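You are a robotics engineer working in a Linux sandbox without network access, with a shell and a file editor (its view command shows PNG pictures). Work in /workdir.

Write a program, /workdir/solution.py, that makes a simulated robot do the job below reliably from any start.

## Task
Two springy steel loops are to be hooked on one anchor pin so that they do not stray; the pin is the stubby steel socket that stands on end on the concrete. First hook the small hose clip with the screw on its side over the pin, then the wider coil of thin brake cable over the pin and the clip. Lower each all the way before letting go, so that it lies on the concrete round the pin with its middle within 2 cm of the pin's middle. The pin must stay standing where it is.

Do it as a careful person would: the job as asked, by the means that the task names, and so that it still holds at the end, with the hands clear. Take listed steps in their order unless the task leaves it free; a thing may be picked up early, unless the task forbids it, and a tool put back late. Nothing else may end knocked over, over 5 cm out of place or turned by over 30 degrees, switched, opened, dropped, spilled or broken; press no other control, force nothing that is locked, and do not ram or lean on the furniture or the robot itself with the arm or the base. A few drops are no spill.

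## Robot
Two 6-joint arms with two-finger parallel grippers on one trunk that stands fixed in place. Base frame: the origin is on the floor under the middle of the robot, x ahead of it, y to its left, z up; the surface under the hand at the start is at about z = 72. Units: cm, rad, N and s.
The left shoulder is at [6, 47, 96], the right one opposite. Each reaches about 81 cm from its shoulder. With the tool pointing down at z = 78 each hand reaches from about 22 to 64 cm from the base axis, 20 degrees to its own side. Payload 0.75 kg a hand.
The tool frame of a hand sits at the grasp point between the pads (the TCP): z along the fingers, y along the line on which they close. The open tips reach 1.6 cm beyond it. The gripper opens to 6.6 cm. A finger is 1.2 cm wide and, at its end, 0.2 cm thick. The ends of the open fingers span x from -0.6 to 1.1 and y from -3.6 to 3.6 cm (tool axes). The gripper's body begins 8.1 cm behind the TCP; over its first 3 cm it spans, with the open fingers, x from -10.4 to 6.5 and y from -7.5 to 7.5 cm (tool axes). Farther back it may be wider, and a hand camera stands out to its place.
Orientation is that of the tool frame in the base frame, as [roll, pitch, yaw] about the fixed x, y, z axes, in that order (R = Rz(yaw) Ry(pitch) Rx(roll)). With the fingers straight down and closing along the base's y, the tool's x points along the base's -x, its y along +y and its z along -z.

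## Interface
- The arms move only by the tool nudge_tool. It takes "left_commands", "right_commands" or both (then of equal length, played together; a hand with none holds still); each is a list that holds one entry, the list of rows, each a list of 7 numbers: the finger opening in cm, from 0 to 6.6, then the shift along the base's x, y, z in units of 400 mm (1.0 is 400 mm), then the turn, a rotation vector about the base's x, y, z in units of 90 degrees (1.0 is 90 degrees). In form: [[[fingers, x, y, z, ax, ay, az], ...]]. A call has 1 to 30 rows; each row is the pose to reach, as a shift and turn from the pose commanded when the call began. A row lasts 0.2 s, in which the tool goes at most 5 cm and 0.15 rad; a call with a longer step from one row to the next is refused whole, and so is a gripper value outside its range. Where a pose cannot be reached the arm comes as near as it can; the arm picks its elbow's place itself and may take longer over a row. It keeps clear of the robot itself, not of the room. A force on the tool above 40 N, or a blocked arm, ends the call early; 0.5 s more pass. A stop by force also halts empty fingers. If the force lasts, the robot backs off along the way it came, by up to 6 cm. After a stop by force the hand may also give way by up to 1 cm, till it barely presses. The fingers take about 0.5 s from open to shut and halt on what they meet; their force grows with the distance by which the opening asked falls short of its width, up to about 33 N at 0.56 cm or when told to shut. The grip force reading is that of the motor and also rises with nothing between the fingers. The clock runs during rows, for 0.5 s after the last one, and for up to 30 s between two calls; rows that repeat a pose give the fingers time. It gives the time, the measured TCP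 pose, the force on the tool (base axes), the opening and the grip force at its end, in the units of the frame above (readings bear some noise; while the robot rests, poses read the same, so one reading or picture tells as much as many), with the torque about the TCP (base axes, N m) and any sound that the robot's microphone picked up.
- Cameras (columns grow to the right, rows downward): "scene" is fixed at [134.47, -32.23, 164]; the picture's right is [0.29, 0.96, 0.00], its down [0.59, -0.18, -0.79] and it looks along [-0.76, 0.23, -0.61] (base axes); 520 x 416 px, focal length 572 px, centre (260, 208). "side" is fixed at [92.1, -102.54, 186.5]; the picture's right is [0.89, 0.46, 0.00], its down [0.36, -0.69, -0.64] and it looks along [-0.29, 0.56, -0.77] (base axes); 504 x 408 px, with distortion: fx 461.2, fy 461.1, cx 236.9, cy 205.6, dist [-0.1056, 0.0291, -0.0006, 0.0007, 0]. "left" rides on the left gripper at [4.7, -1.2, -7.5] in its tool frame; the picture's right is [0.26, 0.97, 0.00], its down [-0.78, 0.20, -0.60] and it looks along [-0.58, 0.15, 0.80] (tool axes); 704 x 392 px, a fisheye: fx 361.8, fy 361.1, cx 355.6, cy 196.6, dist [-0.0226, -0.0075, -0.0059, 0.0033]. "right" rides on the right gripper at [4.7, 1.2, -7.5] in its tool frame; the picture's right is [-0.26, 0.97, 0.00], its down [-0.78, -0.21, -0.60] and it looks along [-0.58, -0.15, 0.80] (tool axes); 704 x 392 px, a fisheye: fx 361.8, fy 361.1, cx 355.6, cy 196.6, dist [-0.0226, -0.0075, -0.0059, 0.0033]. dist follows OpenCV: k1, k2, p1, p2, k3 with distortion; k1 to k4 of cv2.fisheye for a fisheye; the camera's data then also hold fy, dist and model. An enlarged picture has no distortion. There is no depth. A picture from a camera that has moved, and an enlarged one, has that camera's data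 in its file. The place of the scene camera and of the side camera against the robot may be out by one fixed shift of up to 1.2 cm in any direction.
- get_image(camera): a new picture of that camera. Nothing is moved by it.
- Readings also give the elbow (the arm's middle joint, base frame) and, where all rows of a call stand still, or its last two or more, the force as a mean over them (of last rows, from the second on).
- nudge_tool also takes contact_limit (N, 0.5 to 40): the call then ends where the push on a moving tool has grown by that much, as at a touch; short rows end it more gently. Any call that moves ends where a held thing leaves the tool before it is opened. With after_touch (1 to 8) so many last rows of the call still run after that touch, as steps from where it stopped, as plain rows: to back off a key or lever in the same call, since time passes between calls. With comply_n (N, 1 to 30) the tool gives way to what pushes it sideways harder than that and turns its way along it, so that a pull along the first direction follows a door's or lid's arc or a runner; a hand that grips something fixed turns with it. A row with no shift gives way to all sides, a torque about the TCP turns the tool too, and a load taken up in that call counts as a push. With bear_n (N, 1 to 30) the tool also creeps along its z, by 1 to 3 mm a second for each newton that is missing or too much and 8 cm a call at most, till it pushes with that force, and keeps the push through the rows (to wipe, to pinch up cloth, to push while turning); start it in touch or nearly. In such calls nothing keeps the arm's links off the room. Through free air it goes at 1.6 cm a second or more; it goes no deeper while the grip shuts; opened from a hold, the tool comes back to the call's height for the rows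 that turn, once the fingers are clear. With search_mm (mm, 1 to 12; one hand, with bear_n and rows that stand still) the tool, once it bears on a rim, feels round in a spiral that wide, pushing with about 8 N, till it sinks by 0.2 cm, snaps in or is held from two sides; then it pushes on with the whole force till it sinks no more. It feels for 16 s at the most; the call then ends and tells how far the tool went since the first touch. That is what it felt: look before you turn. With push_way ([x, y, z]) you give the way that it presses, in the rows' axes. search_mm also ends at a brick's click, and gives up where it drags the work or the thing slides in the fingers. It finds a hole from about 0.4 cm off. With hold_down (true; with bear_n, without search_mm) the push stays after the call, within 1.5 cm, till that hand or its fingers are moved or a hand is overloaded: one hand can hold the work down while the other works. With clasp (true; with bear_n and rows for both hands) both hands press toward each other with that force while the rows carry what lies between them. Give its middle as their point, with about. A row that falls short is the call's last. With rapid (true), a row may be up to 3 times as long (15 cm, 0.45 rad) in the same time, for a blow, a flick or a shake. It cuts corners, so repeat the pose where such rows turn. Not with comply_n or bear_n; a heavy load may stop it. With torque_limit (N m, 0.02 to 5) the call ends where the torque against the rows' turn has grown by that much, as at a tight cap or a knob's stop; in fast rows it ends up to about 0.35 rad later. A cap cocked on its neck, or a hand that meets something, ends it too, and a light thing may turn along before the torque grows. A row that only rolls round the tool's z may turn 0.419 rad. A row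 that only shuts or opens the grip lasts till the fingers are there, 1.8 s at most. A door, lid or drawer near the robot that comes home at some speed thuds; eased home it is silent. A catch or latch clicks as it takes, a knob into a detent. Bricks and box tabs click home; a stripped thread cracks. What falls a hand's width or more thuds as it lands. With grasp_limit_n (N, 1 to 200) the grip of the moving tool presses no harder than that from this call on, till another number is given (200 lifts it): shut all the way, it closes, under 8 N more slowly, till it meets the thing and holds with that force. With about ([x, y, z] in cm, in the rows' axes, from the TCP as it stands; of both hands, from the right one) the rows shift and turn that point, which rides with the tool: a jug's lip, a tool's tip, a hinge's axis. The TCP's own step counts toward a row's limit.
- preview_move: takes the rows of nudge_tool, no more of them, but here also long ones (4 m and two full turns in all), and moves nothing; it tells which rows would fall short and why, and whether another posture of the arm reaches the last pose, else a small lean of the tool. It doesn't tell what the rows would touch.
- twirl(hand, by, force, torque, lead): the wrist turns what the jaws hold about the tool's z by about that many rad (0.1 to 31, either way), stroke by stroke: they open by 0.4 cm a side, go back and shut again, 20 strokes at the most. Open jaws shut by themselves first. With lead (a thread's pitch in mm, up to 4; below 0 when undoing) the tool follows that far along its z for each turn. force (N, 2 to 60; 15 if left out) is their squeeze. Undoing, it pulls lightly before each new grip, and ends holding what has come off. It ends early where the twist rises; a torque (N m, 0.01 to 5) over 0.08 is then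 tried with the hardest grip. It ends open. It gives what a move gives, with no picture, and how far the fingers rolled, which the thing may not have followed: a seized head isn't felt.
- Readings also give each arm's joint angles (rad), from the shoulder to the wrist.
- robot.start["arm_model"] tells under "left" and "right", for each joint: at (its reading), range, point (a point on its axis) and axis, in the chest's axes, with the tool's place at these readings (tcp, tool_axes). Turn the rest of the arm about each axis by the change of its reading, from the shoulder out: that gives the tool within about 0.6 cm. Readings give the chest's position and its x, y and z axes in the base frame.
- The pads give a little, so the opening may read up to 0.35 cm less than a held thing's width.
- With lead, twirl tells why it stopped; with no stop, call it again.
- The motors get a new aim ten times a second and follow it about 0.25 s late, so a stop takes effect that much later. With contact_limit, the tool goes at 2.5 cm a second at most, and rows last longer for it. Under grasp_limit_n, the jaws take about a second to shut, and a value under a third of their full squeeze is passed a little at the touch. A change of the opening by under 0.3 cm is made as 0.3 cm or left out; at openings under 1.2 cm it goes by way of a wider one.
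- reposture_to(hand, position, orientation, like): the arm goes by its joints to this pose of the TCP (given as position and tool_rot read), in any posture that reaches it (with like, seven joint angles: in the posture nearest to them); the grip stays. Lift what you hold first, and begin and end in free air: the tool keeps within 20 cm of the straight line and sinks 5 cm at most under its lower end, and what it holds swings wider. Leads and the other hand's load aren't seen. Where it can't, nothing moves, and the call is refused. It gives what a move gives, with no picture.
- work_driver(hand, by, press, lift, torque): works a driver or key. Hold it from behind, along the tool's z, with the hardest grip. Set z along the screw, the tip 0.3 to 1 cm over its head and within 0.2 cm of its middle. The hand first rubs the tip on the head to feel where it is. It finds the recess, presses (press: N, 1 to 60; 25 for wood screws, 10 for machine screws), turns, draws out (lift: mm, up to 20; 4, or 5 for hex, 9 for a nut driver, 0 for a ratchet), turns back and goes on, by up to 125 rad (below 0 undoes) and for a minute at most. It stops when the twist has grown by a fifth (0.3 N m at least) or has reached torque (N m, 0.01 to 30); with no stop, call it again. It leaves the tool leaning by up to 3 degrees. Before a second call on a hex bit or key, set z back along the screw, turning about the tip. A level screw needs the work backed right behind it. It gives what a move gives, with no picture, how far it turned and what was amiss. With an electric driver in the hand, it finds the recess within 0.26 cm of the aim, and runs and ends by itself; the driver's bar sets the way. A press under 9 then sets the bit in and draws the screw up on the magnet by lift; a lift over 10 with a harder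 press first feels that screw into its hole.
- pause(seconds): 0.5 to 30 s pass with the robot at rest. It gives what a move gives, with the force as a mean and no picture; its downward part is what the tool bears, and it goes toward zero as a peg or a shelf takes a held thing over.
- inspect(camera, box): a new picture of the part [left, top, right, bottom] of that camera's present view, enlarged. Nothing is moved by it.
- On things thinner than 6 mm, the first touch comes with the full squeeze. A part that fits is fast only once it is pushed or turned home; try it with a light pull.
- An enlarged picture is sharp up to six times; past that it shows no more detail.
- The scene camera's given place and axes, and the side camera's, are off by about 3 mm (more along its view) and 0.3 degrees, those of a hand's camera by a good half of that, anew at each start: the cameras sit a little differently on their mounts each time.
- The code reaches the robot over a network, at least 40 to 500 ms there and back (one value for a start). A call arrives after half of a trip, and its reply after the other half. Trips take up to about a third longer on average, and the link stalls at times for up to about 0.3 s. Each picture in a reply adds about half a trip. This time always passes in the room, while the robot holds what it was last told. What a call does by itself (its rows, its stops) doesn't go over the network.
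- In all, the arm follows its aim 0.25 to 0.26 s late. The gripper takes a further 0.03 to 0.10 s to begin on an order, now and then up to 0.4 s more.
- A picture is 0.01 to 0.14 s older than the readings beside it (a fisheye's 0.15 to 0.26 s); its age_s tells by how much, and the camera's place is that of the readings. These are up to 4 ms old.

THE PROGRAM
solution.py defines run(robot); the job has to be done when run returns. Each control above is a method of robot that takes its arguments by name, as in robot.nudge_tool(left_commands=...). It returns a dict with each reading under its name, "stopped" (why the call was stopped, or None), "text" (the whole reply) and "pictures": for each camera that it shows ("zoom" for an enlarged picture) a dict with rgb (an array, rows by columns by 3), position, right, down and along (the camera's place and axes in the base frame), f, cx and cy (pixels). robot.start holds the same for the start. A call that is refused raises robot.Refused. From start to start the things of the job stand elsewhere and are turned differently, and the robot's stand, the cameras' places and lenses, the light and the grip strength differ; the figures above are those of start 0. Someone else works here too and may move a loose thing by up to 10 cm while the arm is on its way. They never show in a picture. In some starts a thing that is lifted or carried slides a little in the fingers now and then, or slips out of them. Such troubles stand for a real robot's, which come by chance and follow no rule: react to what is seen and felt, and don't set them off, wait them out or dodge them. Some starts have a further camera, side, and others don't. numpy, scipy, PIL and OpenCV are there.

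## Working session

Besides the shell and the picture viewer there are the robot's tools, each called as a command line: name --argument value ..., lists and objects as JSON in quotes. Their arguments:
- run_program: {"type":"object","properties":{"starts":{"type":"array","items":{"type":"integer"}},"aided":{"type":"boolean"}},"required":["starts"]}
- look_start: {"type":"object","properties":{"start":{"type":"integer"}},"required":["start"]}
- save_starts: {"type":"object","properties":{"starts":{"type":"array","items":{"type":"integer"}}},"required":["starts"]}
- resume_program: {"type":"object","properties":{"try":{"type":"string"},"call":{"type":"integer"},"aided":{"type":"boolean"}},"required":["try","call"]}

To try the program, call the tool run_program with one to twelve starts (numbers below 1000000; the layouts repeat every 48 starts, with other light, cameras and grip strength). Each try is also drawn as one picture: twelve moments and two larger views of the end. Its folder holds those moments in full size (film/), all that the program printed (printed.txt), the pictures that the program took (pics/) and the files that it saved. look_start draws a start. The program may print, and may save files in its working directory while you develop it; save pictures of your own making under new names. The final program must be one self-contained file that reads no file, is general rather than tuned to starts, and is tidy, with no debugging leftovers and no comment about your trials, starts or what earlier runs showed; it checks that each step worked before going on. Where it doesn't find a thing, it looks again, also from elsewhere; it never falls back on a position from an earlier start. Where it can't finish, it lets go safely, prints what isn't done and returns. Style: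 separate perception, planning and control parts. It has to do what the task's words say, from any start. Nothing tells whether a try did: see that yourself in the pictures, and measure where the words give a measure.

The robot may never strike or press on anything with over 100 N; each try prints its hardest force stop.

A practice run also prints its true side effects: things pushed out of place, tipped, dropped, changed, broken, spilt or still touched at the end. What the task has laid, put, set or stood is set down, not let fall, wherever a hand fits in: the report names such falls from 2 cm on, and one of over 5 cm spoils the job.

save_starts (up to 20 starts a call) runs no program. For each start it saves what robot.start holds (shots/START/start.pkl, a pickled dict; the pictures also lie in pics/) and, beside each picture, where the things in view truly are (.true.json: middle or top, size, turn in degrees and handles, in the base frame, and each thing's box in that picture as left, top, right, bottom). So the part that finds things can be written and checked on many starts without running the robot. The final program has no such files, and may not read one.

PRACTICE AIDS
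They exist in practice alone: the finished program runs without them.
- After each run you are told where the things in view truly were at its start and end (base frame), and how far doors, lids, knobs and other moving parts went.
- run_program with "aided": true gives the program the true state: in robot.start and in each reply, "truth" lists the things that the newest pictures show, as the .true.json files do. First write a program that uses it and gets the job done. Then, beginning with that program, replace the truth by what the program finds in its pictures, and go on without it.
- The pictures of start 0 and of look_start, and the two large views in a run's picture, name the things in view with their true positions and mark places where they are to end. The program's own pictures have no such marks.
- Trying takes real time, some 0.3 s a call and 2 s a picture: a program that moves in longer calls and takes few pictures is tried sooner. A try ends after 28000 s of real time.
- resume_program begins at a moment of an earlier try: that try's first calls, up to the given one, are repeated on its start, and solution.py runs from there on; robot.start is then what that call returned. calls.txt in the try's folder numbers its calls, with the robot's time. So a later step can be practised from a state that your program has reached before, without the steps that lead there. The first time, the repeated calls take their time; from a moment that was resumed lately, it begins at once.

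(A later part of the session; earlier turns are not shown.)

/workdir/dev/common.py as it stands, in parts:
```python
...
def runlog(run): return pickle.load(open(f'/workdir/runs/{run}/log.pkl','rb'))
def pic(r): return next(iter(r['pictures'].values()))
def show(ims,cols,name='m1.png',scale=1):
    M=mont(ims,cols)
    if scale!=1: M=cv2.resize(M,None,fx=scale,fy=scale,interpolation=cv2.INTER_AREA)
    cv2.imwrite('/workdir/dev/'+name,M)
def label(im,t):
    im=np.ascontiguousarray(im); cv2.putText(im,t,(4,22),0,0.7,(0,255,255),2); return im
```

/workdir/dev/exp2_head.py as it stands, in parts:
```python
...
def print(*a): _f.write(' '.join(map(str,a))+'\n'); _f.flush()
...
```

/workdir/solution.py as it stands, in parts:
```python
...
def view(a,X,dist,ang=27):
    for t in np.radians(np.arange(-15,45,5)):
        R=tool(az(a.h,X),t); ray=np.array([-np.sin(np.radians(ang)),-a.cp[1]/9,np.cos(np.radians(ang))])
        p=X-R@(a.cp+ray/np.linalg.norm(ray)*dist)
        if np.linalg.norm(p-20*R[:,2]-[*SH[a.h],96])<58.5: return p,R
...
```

View /workdir/dev/m1.png

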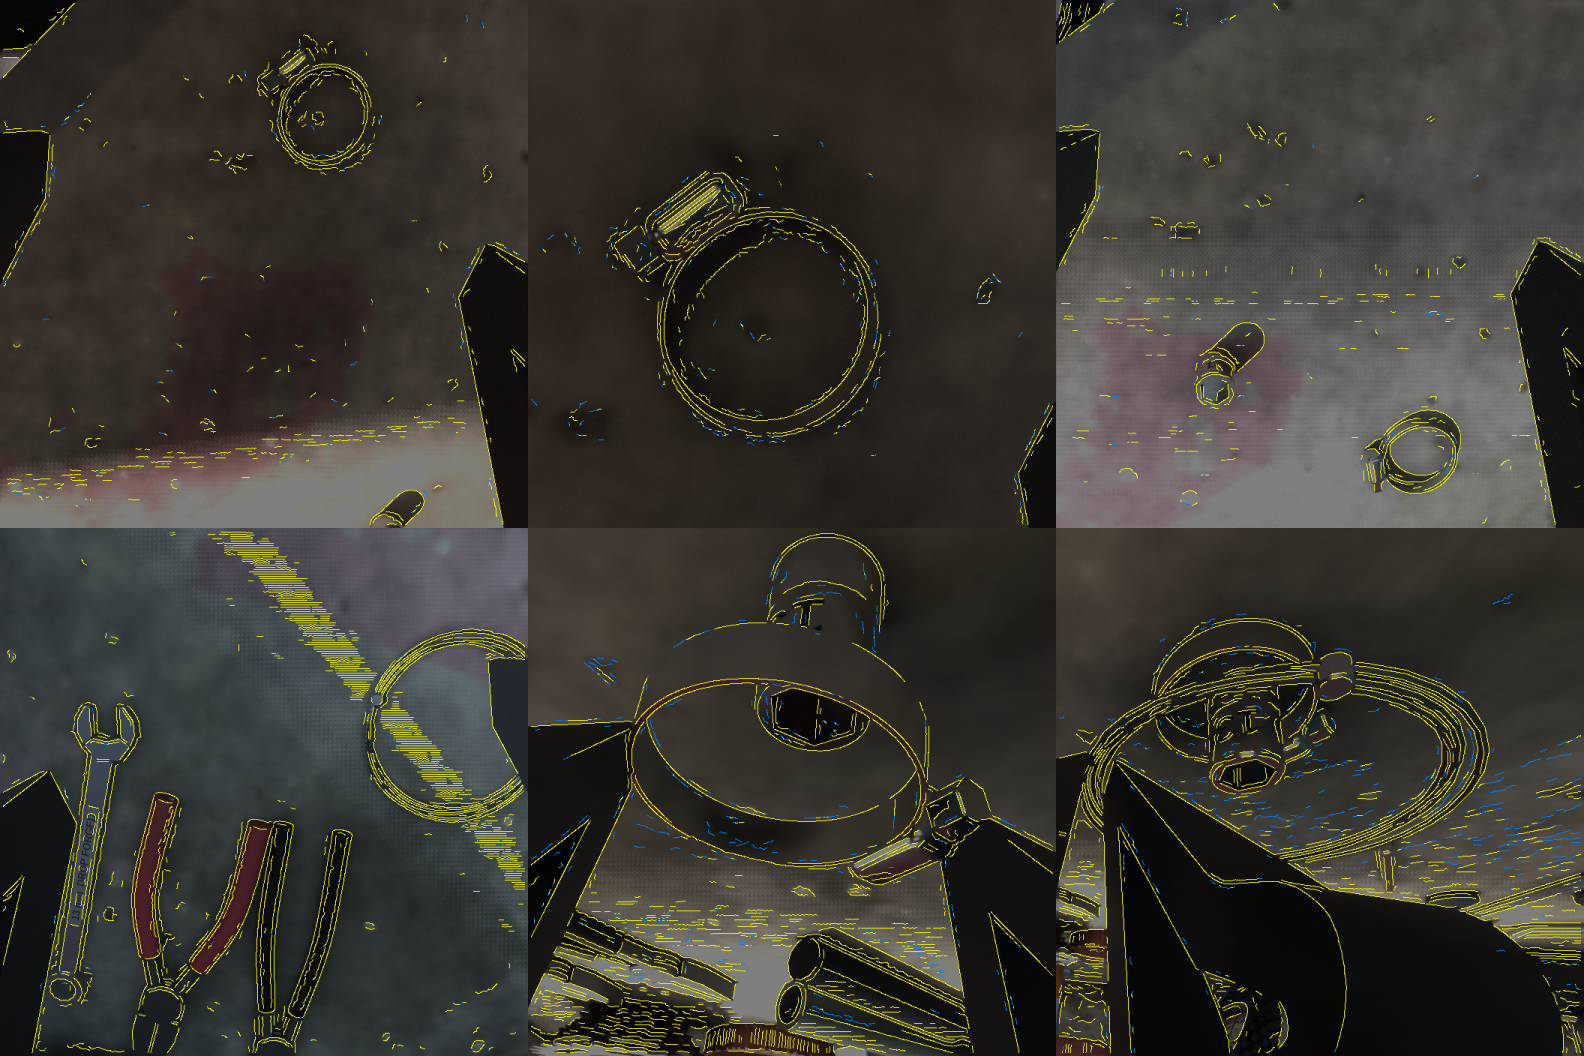

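```bash
cd /workdir/dev; cat > percep.py <<'E'
import numpy as np, cv2
from scipy import ndimage
from scipy.spatial.transform import Rotation
UP = np.array([0.0, 0.0, 1.0])
def turn(v): return cv2.Rodrigues(np.asarray(v, float))[0]
def unit(v): return v / np.linalg.norm(v, axis=-1, keepdims=True)
def turn_onto(a, b):
    k = np.cross(a, b)
    return turn(k / max(np.linalg.norm(k), 1e-12) * np.arctan2(np.linalg.norm(k), a @ b))

def sharp_edges(rgb):
    image = np.log(rgb.astype(np.float32) + 25)
    image = 0.7 * image + 0.3 * image.mean(2, keepdims=True)
    fine = cv2.GaussianBlur(image, (0, 0), 1.3)
    band = fine - cv2.GaussianBlur(image, (0, 0), 4.0)
    bx, by, fx, fy = (cv2.Sobel(a, cv2.CV_32F, *d, scale=1 / 8) for a in (band, fine) for d in ((1, 0), (0, 1)))
    strength = np.sqrt(np.maximum((bx * fx + by * fy).mean(2), 0))
    cos2, sin2 = (bx * fx - by * fy).mean(2), (bx * fy + by * fx).mean(2)
    weight = strength / (np.hypot(cos2, sin2) + 1e-12)
    cos2, sin2, mean = (cv2.GaussianBlur(a, (0, 0), 1.6) for a in (cos2 * weight, sin2 * weight, strength))
    aligned = np.hypot(cos2, sin2)
    noise = min(np.median(aligned), 1.8*np.percentile(aligned,25))
    keep = (aligned > max(2.6 * noise, 0.002)) & (aligned > 0.6 * mean) & (strength > 0.15*cv2.dilate(strength,np.ones((9,9))))
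    keep[:4] = keep[-4:] = keep[:, :4] = keep[:, -4:] = False
    v, u = np.nonzero(keep)
    angle = np.arctan2(sin2[v, u], cos2[v, u]) / 2
    normal = np.c_[np.cos(angle), np.sin(angle)]
    before, here, after = (ndimage.map_coordinates(strength, [v + k * normal[:, 1], u + k * normal[:, 0]], order=1) for k in (-1, 0, 1))
    crest = (here > before) & (here >= after)
    mask = np.zeros(strength.shape, np.uint8)
    mask[v[crest], u[crest]] = 1
    _, chain, stats, _ = cv2.connectedComponentsWithStats(mask)
    crest &= stats[:, 2:4].max(1)[chain[v, u]] >= 7
    shift = 0.5 * (before - after)[crest] / (before + after - 2 * here)[crest]
    return np.c_[u, v][crest] + shift[:, None] * normal[crest], normal[crest]

class View:
    def __init__(self, picture, position, axes):
        self.position, self.axes = position, axes
        self.f, self.middle = picture['f'], np.array([picture['cx'], picture['cy']]) - 0.5
        self.points, self.normals = sharp_edges(picture['rgb'])
        index = np.zeros(picture['rgb'].shape[:2], np.float32)
        index[tuple(np.round(self.points).astype(int).T[::-1])] = np.arange(len(self.points)) + 1
        self.index = np.where(index > 0, index, cv2.dilate(index, np.ones((1, 2)))).astype(int) - 1
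    def project(self, points):
        local = (points - self.position) @ self.axes.T
        return self.middle + self.f * local[..., :2] / np.maximum(local[..., 2:], 0.5)
    def rays(self, pixels):
        return np.c_[(pixels - self.middle) / self.f, np.ones(len(pixels))] @ self.axes
    def on_plane(self, origin, frame):
        """Edge points and their normals, cast on the x-y plane of a frame."""
        eye = (self.position - origin) @ frame
        a = self.rays(self.points) @ frame
        b = self.rays(self.points + self.normals[:, ::-1] * [0.5, -0.5]) @ frame
        down = a[:, 2] < -0.2 * np.linalg.norm(a, axis=1)
        a, b = (eye[:2] - eye[2] * r[down, :2] / r[down, 2:] for r in (a, b))
        return a, unit(b - a)[:, ::-1] * [1, -1]
    def crossings(self, pixels, normals, reach):
        """Signed distances to the edges that cross each pixel's normal; nan pads the rows."""
        steps = np.arange(-reach, reach + 0.1, 0.7)
        at = np.round(pixels[:, None] + steps[:, None] * normals[:, None]).astype(int)
        h, w = self.index.shape
        hit = self.index[at[..., 1].clip(0, h - 1), at[..., 0].clip(0, w - 1)]
        gap = ((self.points[hit] - pixels[:, None]) * normals[:, None]).sum(2)
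        good = (hit >= 0) & (np.abs((self.normals[hit] * normals[:, None]).sum(2)) > 0.95)
        for k in (1, 2):
            good[:, k:] &= ~((hit[:, :-k] >= 0) & good[:, :-k] & (np.abs(gap[:, k:] - gap[:, :-k]) < 1))
        return np.where(good, gap, np.nan)

def circle(radius, z, count):
    a = np.arange(count) * 2 * np.pi / count
    return np.c_[radius * np.cos(a), radius * np.sin(a), np.full(count, z)], np.c_[-np.sin(a), np.cos(a), np.zeros(count)]
def line(a, b, count):
    a, b = np.asarray(a, float), np.asarray(b, float)
    return a + np.linspace(0.15, 0.85, count)[:, None] * (b - a), np.tile(unit(b - a), (count, 1))
def facing(arc, eye, sign=1):
    points, tangents = arc
    keep = sign * ((eye[:2] - points[:, :2]) * points[:, :2]).sum(1) > 0
    return points[keep], tangents[keep]
def flanks(radius, low, high, eye, count):
    far = np.hypot(*eye[:2])
    if far < 2 * radius + 1: return []
    angles = np.arctan2(eye[1], eye[0]) + np.array([-1, 1]) * np.arccos(radius / far)
    return [line([radius * np.cos(a), radius * np.sin(a), low], [radius * np.cos(a), radius * np.sin(a), high], count) for a in angles]
def joined(parts):
    return tuple(np.vstack(a) for a in zip(*parts))

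class Clip:
    name='hose clip'; radius, inner, height = 2.1, 2.02, 1.0
    blur=0.0; spins=[0.0]
    @property
    def rim(self): return (self.radius+self.inner)/2, self.height
    def outline(self, eye):
        return joined([circle(self.radius, self.height, 60), circle(self.inner, self.height, 60), facing(circle(self.radius, 0, 60), eye), facing(circle(self.inner, 0, 90), eye, -1)])
class Coil:
    name='coiled brake cable'; radius, height = 4.1, 0.4
    blur=0.22; spins=[0.0]; rim=(4.1,0.2)
    def outline(self, eye): return circle(self.radius, self.height/2, 120)
class Pin:
    name='socket'; radius, face, hexagon, height, foot, waist = 0.92, 0.86, 0.76, 2.8, 0.82, 1.0
    blur=0.0; spins=np.radians([0,12,24,36,48])
    @property
    def rim(self): return self.face, self.height
    def outline(self, eye):
        corners = circle(self.hexagon, self.height, 6)[0]
        return joined([circle(self.face, self.height, 48), *(line(corners[k - 1], corners[k], 7) for k in range(6)),
                       *flanks(self.radius, self.waist, self.height, eye, 8), *([facing(circle(self.foot, 0.0, 40), eye)] if np.hypot(*eye[:2])>2 else [])])

class Sighting:
    def __init__(self, place, frame):
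        self.place, self.frame = place, frame
        self.score = self.merit = 0.0
    axis = property(lambda self: self.frame[:, 2])

class Guess:
    def __init__(self, place, wide, high, tilt, axis=UP):
        self.place, self.wide, self.high, self.tilt, self.axis = np.asarray(place, float), wide, high, tilt, axis

def circle_centres(points, normals, radius, span, count):
    cell = 0.09 * radius
    size = 2 * int(span / cell) + 3
    votes = np.zeros((size, size, 16), np.float32)
    for way in (normals, -normals):
        at = np.round((points + radius * way) / cell).astype(int) + size // 2
        sector = (np.arctan2(way[:, 1], way[:, 0]) * 8 / np.pi + 16).astype(int) % 16
        inside = ((at >= 0) & (at < size)).all(1)
        votes[at[inside, 0], at[inside, 1], sector[inside]] = 1
    tally = np.minimum(cv2.GaussianBlur(votes, (0, 0), 0.8), 0.35).sum(2)
    tally -= 0.5*cv2.GaussianBlur(tally, (0, 0), 4)
    peaks = np.argwhere((tally == cv2.dilate(tally, np.ones((5, 5)))) & (tally > 0.5))
    values = tally[tuple(peaks.T)]
    return [(values[k], (peaks[k] - size // 2) * cell) for k in np.argsort(-values)[:count]]

def match(view, shape, place, frame, reach):
    points, tangents = shape.outline((view.position - place) @ frame)
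    arms = points @ frame.T
    pixels = view.project(place + arms)
    normals = unit(view.project(place + arms + 0.01 * tangents @ frame.T) - pixels)[:, ::-1] * [1, -1]
    return arms, pixels, normals, view.crossings(pixels, normals, reach)

def refine(view, shape, place, frame, guess, widths):
    scale = view.f / ((place - view.position) @ view.axes[2])
    stiffness = np.array([guess.wide, guess.wide, guess.high, guess.tilt, guess.tilt, 1.0]) ** -2.0
    def strain(): return np.r_[place - guess.place, np.cross(guess.axis, frame[:, 2])[:2], 0]
    for width in widths:
        width = max(width * shape.radius * scale, shape.blur * scale, 1.0)
        arms, pixels, normals, gaps = match(view, shape, place, frame, 2.5 * width)
        pull = np.nan_to_num(np.exp(-0.5 * (gaps / width) ** 2))
        total = pull.sum(1)
        gap = (pull * np.nan_to_num(gaps)).sum(1) / (total + 1e-9)
        weight = total / (total + (1.0 if shape.blur else 0.3)) / (2.0 * width) ** 2
        local = (place + arms - view.position) @ view.axes.T
        slope = np.c_[normals, -(normals * local[:, :2]).sum(1) / local[:, 2]] * view.f / local[:, 2:] @ view.axes
        rows = np.c_[slope, np.cross(arms, slope)]
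        step = np.linalg.solve(rows.T @ (weight[:, None] * rows) + np.diag(stiffness), 1.4*rows.T @ (weight * gap) - stiffness * strain())
        place, frame = place + step[:3], turn(step[3:]) @ frame
    found = Sighting(place, frame)
    width = max(shape.blur * scale, 1.0, 0.012*scale)
    gaps = match(view, shape, place, frame, 2.5 * width)[3]
    pull = np.nan_to_num(np.exp(-0.5 * (gaps / width) ** 2))
    found.score = np.minimum(pull.sum(1) / 2.5, 1).mean() if shape.blur else pull.max(1).mean()
    found.chi = stiffness @ strain() ** 2
    found.merit = found.score - 0.008 * found.chi
    return found

def find(view, shape, guess):
    radius, height = shape.rim
    sight = guess.place - view.position
    across = unit(np.cross(UP, sight))
    starts = []
    for lean in (0, -1.1, 1.1):
        frame = turn(across * lean * guess.tilt) @ turn_onto(UP, guess.axis)
        origin = guess.place + height * frame[:, 2]
        points, normals = view.on_plane(origin, frame)
        for size in (1, 0.94, 1.06):
            for votes, centre in circle_centres(points, normals, radius * size, 2.5 * guess.wide, 6):
                top = view.position + (origin + frame[:, :2] @ centre - view.position) / size
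                starts.append((votes, top - height * frame[:, 2], frame))
    starts.sort(key=lambda s: -s[0])
    picked = []
    for _, place, frame in starts:
        alike = [np.linalg.norm(view.project(place+height*frame[:,2]) - view.project(p+height*f[:,2])) < 0.2 * radius * view.f / np.linalg.norm(sight) for p, f in picked]
        if sum(alike) < 3 and len(picked) < 14:
            picked.append((place, frame))
    rough = [refine(view, shape, place, frame @ turn(UP * spin), guess, (0.05, 0.04, 0.03, 0.02)) for place, frame in picked for spin in shape.spins]
    rough.sort(key=lambda s: -s.merit)
    fine = [refine(view, shape, s.place, s.frame, guess, (0.02,0.015, 0.01, 0.01, 0.0, 0.0, 0.0, 0.0)) for s in rough[:5]]
    return sorted(fine, key=lambda s: -s.merit)
E
cat > data.py <<'E'
from common import *
import percep
def items(runs,tags=None):
    for run in runs:
        L=runlog(run)
        for i,(tag,r) in enumerate(L):
            if 'zoom' in r.get('pictures',{}) and (tags is None or tag.split(':')[0] in tags):
                yield run,i,tag,pic(r),r
def mkview(p): return percep.View(p,np.array(p['position']),Rot.from_matrix(np.array([p['right'],p['down'],p['along']])).as_matrix())
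def draw(p,view,shape,s,im=None,edges=True):
    if im is None:
        im=(255*(p['rgb'][...,::-1]/255.)**0.7).astype(np.uint8).copy()
        if edges: q=np.round(view.points).astype(int); im[q[:,1],q[:,0]]=(255,200,0)
    _,px,n,g=percep.match(view,shape,s.place,s.frame,3 if not shape.blur else 10)
    ok=(np.nan_to_num(np.abs(g),nan=99).min(1)<(1.5 if not shape.blur else 10))
    for u,o in zip(px,ok): cv2.circle(im,tuple(np.round(u*4).astype(int)),8,(0,255,0) if o else (0,0,255),-1,shift=2)
    return im
RUNS=sorted(os.path.basename(r) for r in glob.glob('/workdir/runs/007*'))
E
cat > t1.py <<'E'
from data import *
from percep import *
import time,sys
np.set_printoptions(precision=2,suppress=True,linewidth=200)
ims=[]
for shape,tags in ((Clip(),('hover_h',)),(Pin(),('look_s',)),(Coil(),('look_c',))):
  for run,i,tag,p,r in items(RUNS,tags):
    v=mkview(p); c=np.array(r['T'][shape.name]['centre']); c[2]=72; t=time.time()
    F=find(v,shape,Guess(c,2,0.8,0.07)); s=F[0]
    print(run,i,tag,'%.2f'%s.score,s.place-c,np.degrees(s.axis[:2]),'%.1fs'%(time.time()-t))
    im=draw(p,v,shape,s); u=v.project(s.place+UP*shape.height/2).astype(int); k=int(v.f*(shape.radius+1)/np.linalg.norm(s.place-v.position)*1.15)
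    ims.append(label(cv2.resize(im[max(0,u[1]-k):u[1]+k,max(0,u[0]-k):u[0]+k],(390,390)),'%s %.2f'%(run[9:],s.score)))
show(ims[:4]+ims[8:16],4)
E
python3 t1.py
```

```text
007_start13 42 hover_h:left 0.66 [-0.49 -0.65 -0.37] [-4.61  2.04] 0.4s
007_start15 42 hover_h:left 0.56 [ 0.27  0.01 -0.26] [-0.82 -3.53] 0.4s
007_start22 42 hover_h:left 0.67 [-0.83  0.69 -0.11] [ 0.18 -0.12] 0.4s
007_start25 42 hover_h:left 0.64 [ 0.16  0.2  -0.27] [1.33 4.95] 0.4s
007_start3 42 hover_h:left 0.61 [ 0.23  0.6  -0.28] [-0.87  3.78] 0.4s
007_start31 42 hover_h:right 0.62 [ 0.82 -0.35 -0.52] [0.72 0.73] 0.4s
007_start45 42 hover_h:left 0.49 [-0.3   0.32 -0.05] [-5.45  1.41] 0.4s
007_start47 42 hover_h:left 0.50 [ 0.39 -0.44 -0.05] [ 0.24 -2.04] 0.4s
007_start13 35 look_s:right 0.67 [ 0.69 -0.84  0.09] [-0.14  3.88] 1.0s
007_start15 35 look_s:left 0.61 [ 0.55  0.31 -0.37] [-2.61  1.02] 1.0s
007_start22 35 look_s:left 0.66 [-0.44  1.14 -0.05] [ 2.72 -0.03] 1.0s
007_start25 35 look_s:left 0.63 [-0.52 -0.41 -0.36] [ 0.64 -0.08] 0.9s
007_start3 35 look_s:left 0.71 [-0.28 -0.44 -0.15] [2.13 1.96] 1.0s
007_start31 35 look_s:right 0.66 [ 0.16 -0.37 -0.11] [0.63 2.08] 1.0s
007_start45 35 look_s:right 0.72 [0.21 0.4  0.23] [-0.07 -0.49] 1.0s
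007_start47 35 look_s:right 0.66 [ 0.01 -0.16 -0.24] [1.45 0.36] 1.1s
007_start13 31 look_c:right 0.96 [ 1.   -0.83 -0.28] [0.62 0.36] 0.6s
007_start15 31 look_c:right 0.97 [-0.45  0.53 -0.44] [-0.14 -0.25] 0.5s
007_start22 31 look_c:right 0.98 [-0.54  0.25 -0.5 ] [ 0.91 -0.17] 0.5s
007_start25 31 look_c:right 0.98 [ 0.52  1.09 -0.48] [-0.86 -0.14] 0.6s
007_start3 31 look_c:right 0.98 [-1.39  1.   -0.28] [ 0.19 -0.25] 0.5s
007_start31 31 look_c:right 0.99 [ 0.22 -0.47 -0.57] [-0.14 -0.33] 0.5s
007_start45 31 look_c:right 0.99 [ 0.08  0.76 -0.81] [0.39 0.36] 0.5s
007_start47 31 look_c:right 0.98 [ 0.01 -0.2  -0.79] [ 0.51 -0.03] 0.5s
```

View /workdir/dev/m1.png

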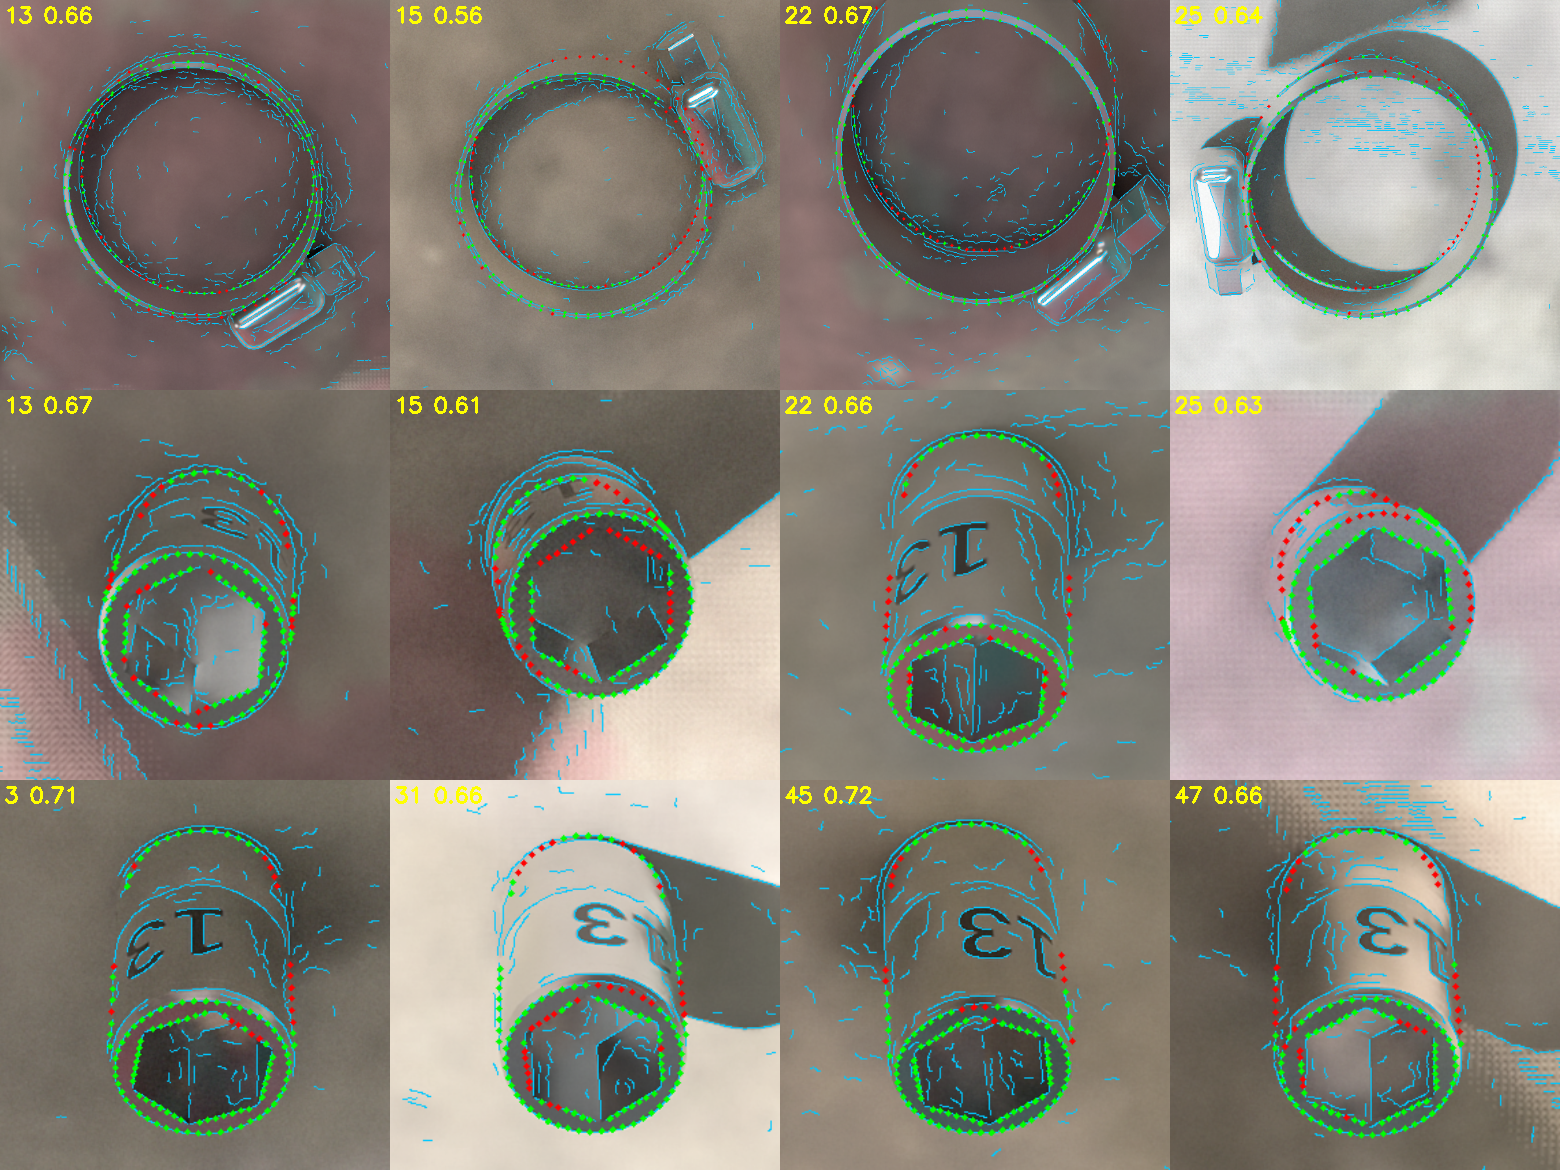

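```bash
cd /workdir/dev; cat > t2.py <<'E'
from data import *
from percep import *
np.set_printoptions(precision=3,suppress=True,linewidth=200)
R2=RUNS+['006_start8']
for shape,tags,names,step in ((Clip(),('hover_h','high_h','look_h'),['inner','height'],[0.01,0.04]),(Pin(),('look_s','pin','end_c'),['hexagon','face','height','foot','radius'],[0.01,0.01,0.04,0.02,0.01])):
  D=[]
  for run,i,tag,p,r in items(R2,tags):
    v=mkview(p); c=np.array(r['T'][shape.name]['centre']); c[2]=72; g=Guess(c,2,1.5,0.07)
    s=find(v,shape,g)[0]
    if s.score>0.45: D.append([v,g,s,c])
  def ev():
    F=[refine(v,shape,s.place,s.frame,g,(0.02,0.01,0,0,0)) for v,g,s,c in D]
    return np.mean([f.score for f in F]),F
  best,F=ev()
  for it in range(4):
    for n,st in zip(names,step):
      if n=='radius' or True:
        for sg in (1,-1):
          while True:
            old=getattr(shape,n); setattr(shape,n,old+sg*st/(1+it//2)); e,G=ev()
            if e>best:
                best=e; F=G
                for d,f in zip(D,F): d[2]=f
            else: setattr(shape,n,old); break
  print(shape.name,len(D),best,{n:round(getattr(shape,n),3) for n in names})
  A=np.array([[v.position[2]-72,(f.place-v.position)@f.axis+v.position[2]-72] for (v,g,s,c),f in zip(D,F)])
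  print('z err vs height',np.polyfit(A[:,0],A[:,1],1),A[:,1].mean(),A[:,1].std())
E
python3 t2.py
```

```text
hose clip 20 0.7575549198831819 {'inner': 2.025, 'height': 0.88}
z err vs height [-0.006 -0.013] -0.10188012678242302 0.2589277680626359
socket 15 0.7598071026915268 {'hexagon': 0.74, 'face': 0.86, 'height': 2.72, 'foot': 0.91, 'radius': 0.915}
z err vs height [-0.048  0.828] 0.017125294976614212 0.2586059940094504
```

```bash
cd /workdir; ls; ls dev; ls runs; wc -l solution.py dev/*.py; cat dev/percep.py
```

```text
dev
pics
runs
shots
solution.py
start0
common.py
data.py
edges.py
exp2_head.py
exp_head.py
fitlag.py
kin.py
m1.png
m2.png
percep.py
t1.py
t2.py
004_start0
005_start2
005_start5
006_start45
006_start8
007_start13
007_start15
007_start22
007_start25
007_start3
007_start31
007_start45
007_start47
  180 solution.py
   61 dev/common.py
   18 dev/data.py
   29 dev/edges.py
  107 dev/exp2_head.py
   42 dev/exp_head.py
   30 dev/fitlag.py
   23 dev/kin.py
  188 dev/percep.py
   13 dev/t1.py
   27 dev/t2.py
  718 total
import numpy as np, cv2
from scipy import ndimage
from scipy.spatial.transform import Rotation
UP = np.array([0.0, 0.0, 1.0])
def turn(v): return cv2.Rodrigues(np.asarray(v, float))[0]
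def unit(v): return v / np.linalg.norm(v, axis=-1, keepdims=True)
def turn_onto(a, b):
    k = np.cross(a, b)
    return turn(k / max(np.linalg.norm(k), 1e-12) * np.arctan2(np.linalg.norm(k), a @ b))

def sharp_edges(rgb):
    image = np.log(rgb.astype(np.float32) + 25)
    image = 0.7 * image + 0.3 * image.mean(2, keepdims=True)
    fine = cv2.GaussianBlur(image, (0, 0), 1.3)
    band = fine - cv2.GaussianBlur(image, (0, 0), 4.0)
    bx, by, fx, fy = (cv2.Sobel(a, cv2.CV_32F, *d, scale=1 / 8) for a in (band, fine) for d in ((1, 0), (0, 1)))
    strength = np.sqrt(np.maximum((bx * fx + by * fy).mean(2), 0))
    cos2, sin2 = (bx * fx - by * fy).mean(2), (bx * fy + by * fx).mean(2)
    weight = strength / (np.hypot(cos2, sin2) + 1e-12)
    cos2, sin2, mean = (cv2.GaussianBlur(a, (0, 0), 1.6) for a in (cos2 * weight, sin2 * weight, strength))
    aligned = np.hypot(cos2, sin2)
    noise = min(np.median(aligned), 1.8*np.percentile(aligned,25))
    keep = (aligned > max(2.6 * noise, 0.002)) & (aligned > 0.6 * mean) & (strength > 0.15*cv2.dilate(strength,np.ones((9,9))))
    keep[:4] = keep[-4:] = keep[:, :4] = keep[:, -4:] = False
    v, u = np.nonzero(keep)
    angle = np.arctan2(sin2[v, u], cos2[v, u]) / 2
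    normal = np.c_[np.cos(angle), np.sin(angle)]
    before, here, after = (ndimage.map_coordinates(strength, [v + k * normal[:, 1], u + k * normal[:, 0]], order=1) for k in (-1, 0, 1))
    crest = (here > before) & (here >= after)
    mask = np.zeros(strength.shape, np.uint8)
    mask[v[crest], u[crest]] = 1
    _, chain, stats, _ = cv2.connectedComponentsWithStats(mask)
    crest &= stats[:, 2:4].max(1)[chain[v, u]] >= 7
    shift = 0.5 * (before - after)[crest] / (before + after - 2 * here)[crest]
    return np.c_[u, v][crest] + shift[:, None] * normal[crest], normal[crest]

class View:
    def __init__(self, picture, position, axes):
        self.position, self.axes = position, axes
        self.f, self.middle = picture['f'], np.array([picture['cx'], picture['cy']]) - 0.5
        self.points, self.normals = sharp_edges(picture['rgb'])
        index = np.zeros(picture['rgb'].shape[:2], np.float32)
        index[tuple(np.round(self.points).astype(int).T[::-1])] = np.arange(len(self.points)) + 1
        self.index = np.where(index > 0, index, cv2.dilate(index, np.ones((1, 2)))).astype(int) - 1
    def project(self, points):
        local = (points - self.position) @ self.axes.T
        return self.middle + self.f * local[..., :2] / np.maximum(local[..., 2:], 0.5)
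    def rays(self, pixels):
        return np.c_[(pixels - self.middle) / self.f, np.ones(len(pixels))] @ self.axes
    def on_plane(self, origin, frame):
        """Edge points and their normals, cast on the x-y plane of a frame."""
        eye = (self.position - origin) @ frame
        a = self.rays(self.points) @ frame
        b = self.rays(self.points + self.normals[:, ::-1] * [0.5, -0.5]) @ frame
        down = a[:, 2] < -0.2 * np.linalg.norm(a, axis=1)
        a, b = (eye[:2] - eye[2] * r[down, :2] / r[down, 2:] for r in (a, b))
        return a, unit(b - a)[:, ::-1] * [1, -1]
    def crossings(self, pixels, normals, reach):
        """Signed distances to the edges that cross each pixel's normal; nan pads the rows."""
        steps = np.arange(-reach, reach + 0.1, 0.7)
        at = np.round(pixels[:, None] + steps[:, None] * normals[:, None]).astype(int)
        h, w = self.index.shape
        hit = self.index[at[..., 1].clip(0, h - 1), at[..., 0].clip(0, w - 1)]
        gap = ((self.points[hit] - pixels[:, None]) * normals[:, None]).sum(2)
        good = (hit >= 0) & (np.abs((self.normals[hit] * normals[:, None]).sum(2)) > 0.95)
        for k in (1, 2):
            good[:, k:] &= ~((hit[:, :-k] >= 0) & good[:, :-k] & (np.abs(gap[:, k:] - gap[:, :-k]) < 1))
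        return np.where(good, gap, np.nan)

def circle(radius, z, count):
    a = np.arange(count) * 2 * np.pi / count
    return np.c_[radius * np.cos(a), radius * np.sin(a), np.full(count, z)], np.c_[-np.sin(a), np.cos(a), np.zeros(count)]
def line(a, b, count):
    a, b = np.asarray(a, float), np.asarray(b, float)
    return a + np.linspace(0.15, 0.85, count)[:, None] * (b - a), np.tile(unit(b - a), (count, 1))
def facing(arc, eye, sign=1):
    points, tangents = arc
    keep = sign * ((eye[:2] - points[:, :2]) * points[:, :2]).sum(1) > 0
    return points[keep], tangents[keep]
def flanks(radius, low, high, eye, count):
    far = np.hypot(*eye[:2])
    if far < 2 * radius + 1: return []
    angles = np.arctan2(eye[1], eye[0]) + np.array([-1, 1]) * np.arccos(radius / far)
    return [line([radius * np.cos(a), radius * np.sin(a), low], [radius * np.cos(a), radius * np.sin(a), high], count) for a in angles]
def joined(parts):
    return tuple(np.vstack(a) for a in zip(*parts))

class Clip:
    name='hose clip'; radius, inner, height = 2.1, 2.02, 1.0
    blur=0.0; spins=[0.0]
    @property
    def rim(self): return (self.radius+self.inner)/2, self.height
    def outline(self, eye):
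        return joined([circle(self.radius, self.height, 60), circle(self.inner, self.height, 60), facing(circle(self.radius, 0, 60), eye), facing(circle(self.inner, 0, 90), eye, -1)])
class Coil:
    name='coiled brake cable'; radius, height = 4.1, 0.4
    blur=0.22; spins=[0.0]; rim=(4.1,0.2)
    def outline(self, eye): return circle(self.radius, self.height/2, 120)
class Pin:
    name='socket'; radius, face, hexagon, height, foot, waist = 0.92, 0.86, 0.76, 2.8, 0.82, 1.0
    blur=0.0; spins=np.radians([0,12,24,36,48])
    @property
    def rim(self): return self.face, self.height
    def outline(self, eye):
        corners = circle(self.hexagon, self.height, 6)[0]
        return joined([circle(self.face, self.height, 48), *(line(corners[k - 1], corners[k], 7) for k in range(6)),
                       *flanks(self.radius, self.waist, self.height, eye, 8), *([facing(circle(self.foot, 0.0, 40), eye)] if np.hypot(*eye[:2])>2 else [])])

class Sighting:
    def __init__(self, place, frame):
        self.place, self.frame = place, frame
        self.score = self.merit = 0.0
    axis = property(lambda self: self.frame[:, 2])

class Guess:
    def __init__(self, place, wide, high, tilt, axis=UP):
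        self.place, self.wide, self.high, self.tilt, self.axis = np.asarray(place, float), wide, high, tilt, axis

def circle_centres(points, normals, radius, span, count):
    cell = 0.09 * radius
    size = 2 * int(span / cell) + 3
    votes = np.zeros((size, size, 16), np.float32)
    for way in (normals, -normals):
        at = np.round((points + radius * way) / cell).astype(int) + size // 2
        sector = (np.arctan2(way[:, 1], way[:, 0]) * 8 / np.pi + 16).astype(int) % 16
        inside = ((at >= 0) & (at < size)).all(1)
        votes[at[inside, 0], at[inside, 1], sector[inside]] = 1
    tally = np.minimum(cv2.GaussianBlur(votes, (0, 0), 0.8), 0.35).sum(2)
    tally -= 0.5*cv2.GaussianBlur(tally, (0, 0), 4)
    peaks = np.argwhere((tally == cv2.dilate(tally, np.ones((5, 5)))) & (tally > 0.5))
    values = tally[tuple(peaks.T)]
    return [(values[k], (peaks[k] - size // 2) * cell) for k in np.argsort(-values)[:count]]

def match(view, shape, place, frame, reach):
    points, tangents = shape.outline((view.position - place) @ frame)
    arms = points @ frame.T
    pixels = view.project(place + arms)
    normals = unit(view.project(place + arms + 0.01 * tangents @ frame.T) - pixels)[:, ::-1] * [1, -1]
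    return arms, pixels, normals, view.crossings(pixels, normals, reach)

def refine(view, shape, place, frame, guess, widths):
    scale = view.f / ((place - view.position) @ view.axes[2])
    stiffness = np.array([guess.wide, guess.wide, guess.high, guess.tilt, guess.tilt, 1.0]) ** -2.0
    def strain(): return np.r_[place - guess.place, np.cross(guess.axis, frame[:, 2])[:2], 0]
    for width in widths:
        width = max(width * shape.radius * scale, shape.blur * scale, 1.0)
        arms, pixels, normals, gaps = match(view, shape, place, frame, 2.5 * width)
        pull = np.nan_to_num(np.exp(-0.5 * (gaps / width) ** 2))
        total = pull.sum(1)
        gap = (pull * np.nan_to_num(gaps)).sum(1) / (total + 1e-9)
        weight = total / (total + (1.0 if shape.blur else 0.3)) / (2.0 * width) ** 2
        local = (place + arms - view.position) @ view.axes.T
        slope = np.c_[normals, -(normals * local[:, :2]).sum(1) / local[:, 2]] * view.f / local[:, 2:] @ view.axes
        rows = np.c_[slope, np.cross(arms, slope)]
        step = np.linalg.solve(rows.T @ (weight[:, None] * rows) + np.diag(stiffness), 1.4*rows.T @ (weight * gap) - stiffness * strain())
        place, frame = place + step[:3], turn(step[3:]) @ frame
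    found = Sighting(place, frame)
    width = max(shape.blur * scale, 1.0, 0.012*scale)
    gaps = match(view, shape, place, frame, 2.5 * width)[3]
    pull = np.nan_to_num(np.exp(-0.5 * (gaps / width) ** 2))
    found.score = np.minimum(pull.sum(1) / 2.5, 1).mean() if shape.blur else pull.max(1).mean()
    found.chi = stiffness @ strain() ** 2
    found.merit = found.score - 0.008 * found.chi
    return found

def find(view, shape, guess):
    radius, height = shape.rim
    sight = guess.place - view.position
    across = unit(np.cross(UP, sight))
    starts = []
    for lean in (0, -1.1, 1.1):
        frame = turn(across * lean * guess.tilt) @ turn_onto(UP, guess.axis)
        origin = guess.place + height * frame[:, 2]
        points, normals = view.on_plane(origin, frame)
        for size in (1, 0.94, 1.06):
            for votes, centre in circle_centres(points, normals, radius * size, 2.5 * guess.wide, 6):
                top = view.position + (origin + frame[:, :2] @ centre - view.position) / size
                starts.append((votes, top - height * frame[:, 2], frame))
    starts.sort(key=lambda s: -s[0])
    picked = []
    for _, place, frame in starts:
        alike = [np.linalg.norm(view.project(place+height*frame[:,2]) - view.project(p+height*f[:,2])) < 0.2 * radius * view.f / np.linalg.norm(sight) for p, f in picked]
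        if sum(alike) < 3 and len(picked) < 14:
            picked.append((place, frame))
    rough = [refine(view, shape, place, frame @ turn(UP * spin), guess, (0.05, 0.04, 0.03, 0.02)) for place, frame in picked for spin in shape.spins]
    rough.sort(key=lambda s: -s.merit)
    fine = [refine(view, shape, s.place, s.frame, guess, (0.02,0.015, 0.01, 0.01, 0.0, 0.0, 0.0, 0.0)) for s in rough[:5]]
    return sorted(fine, key=lambda s: -s.merit)
```

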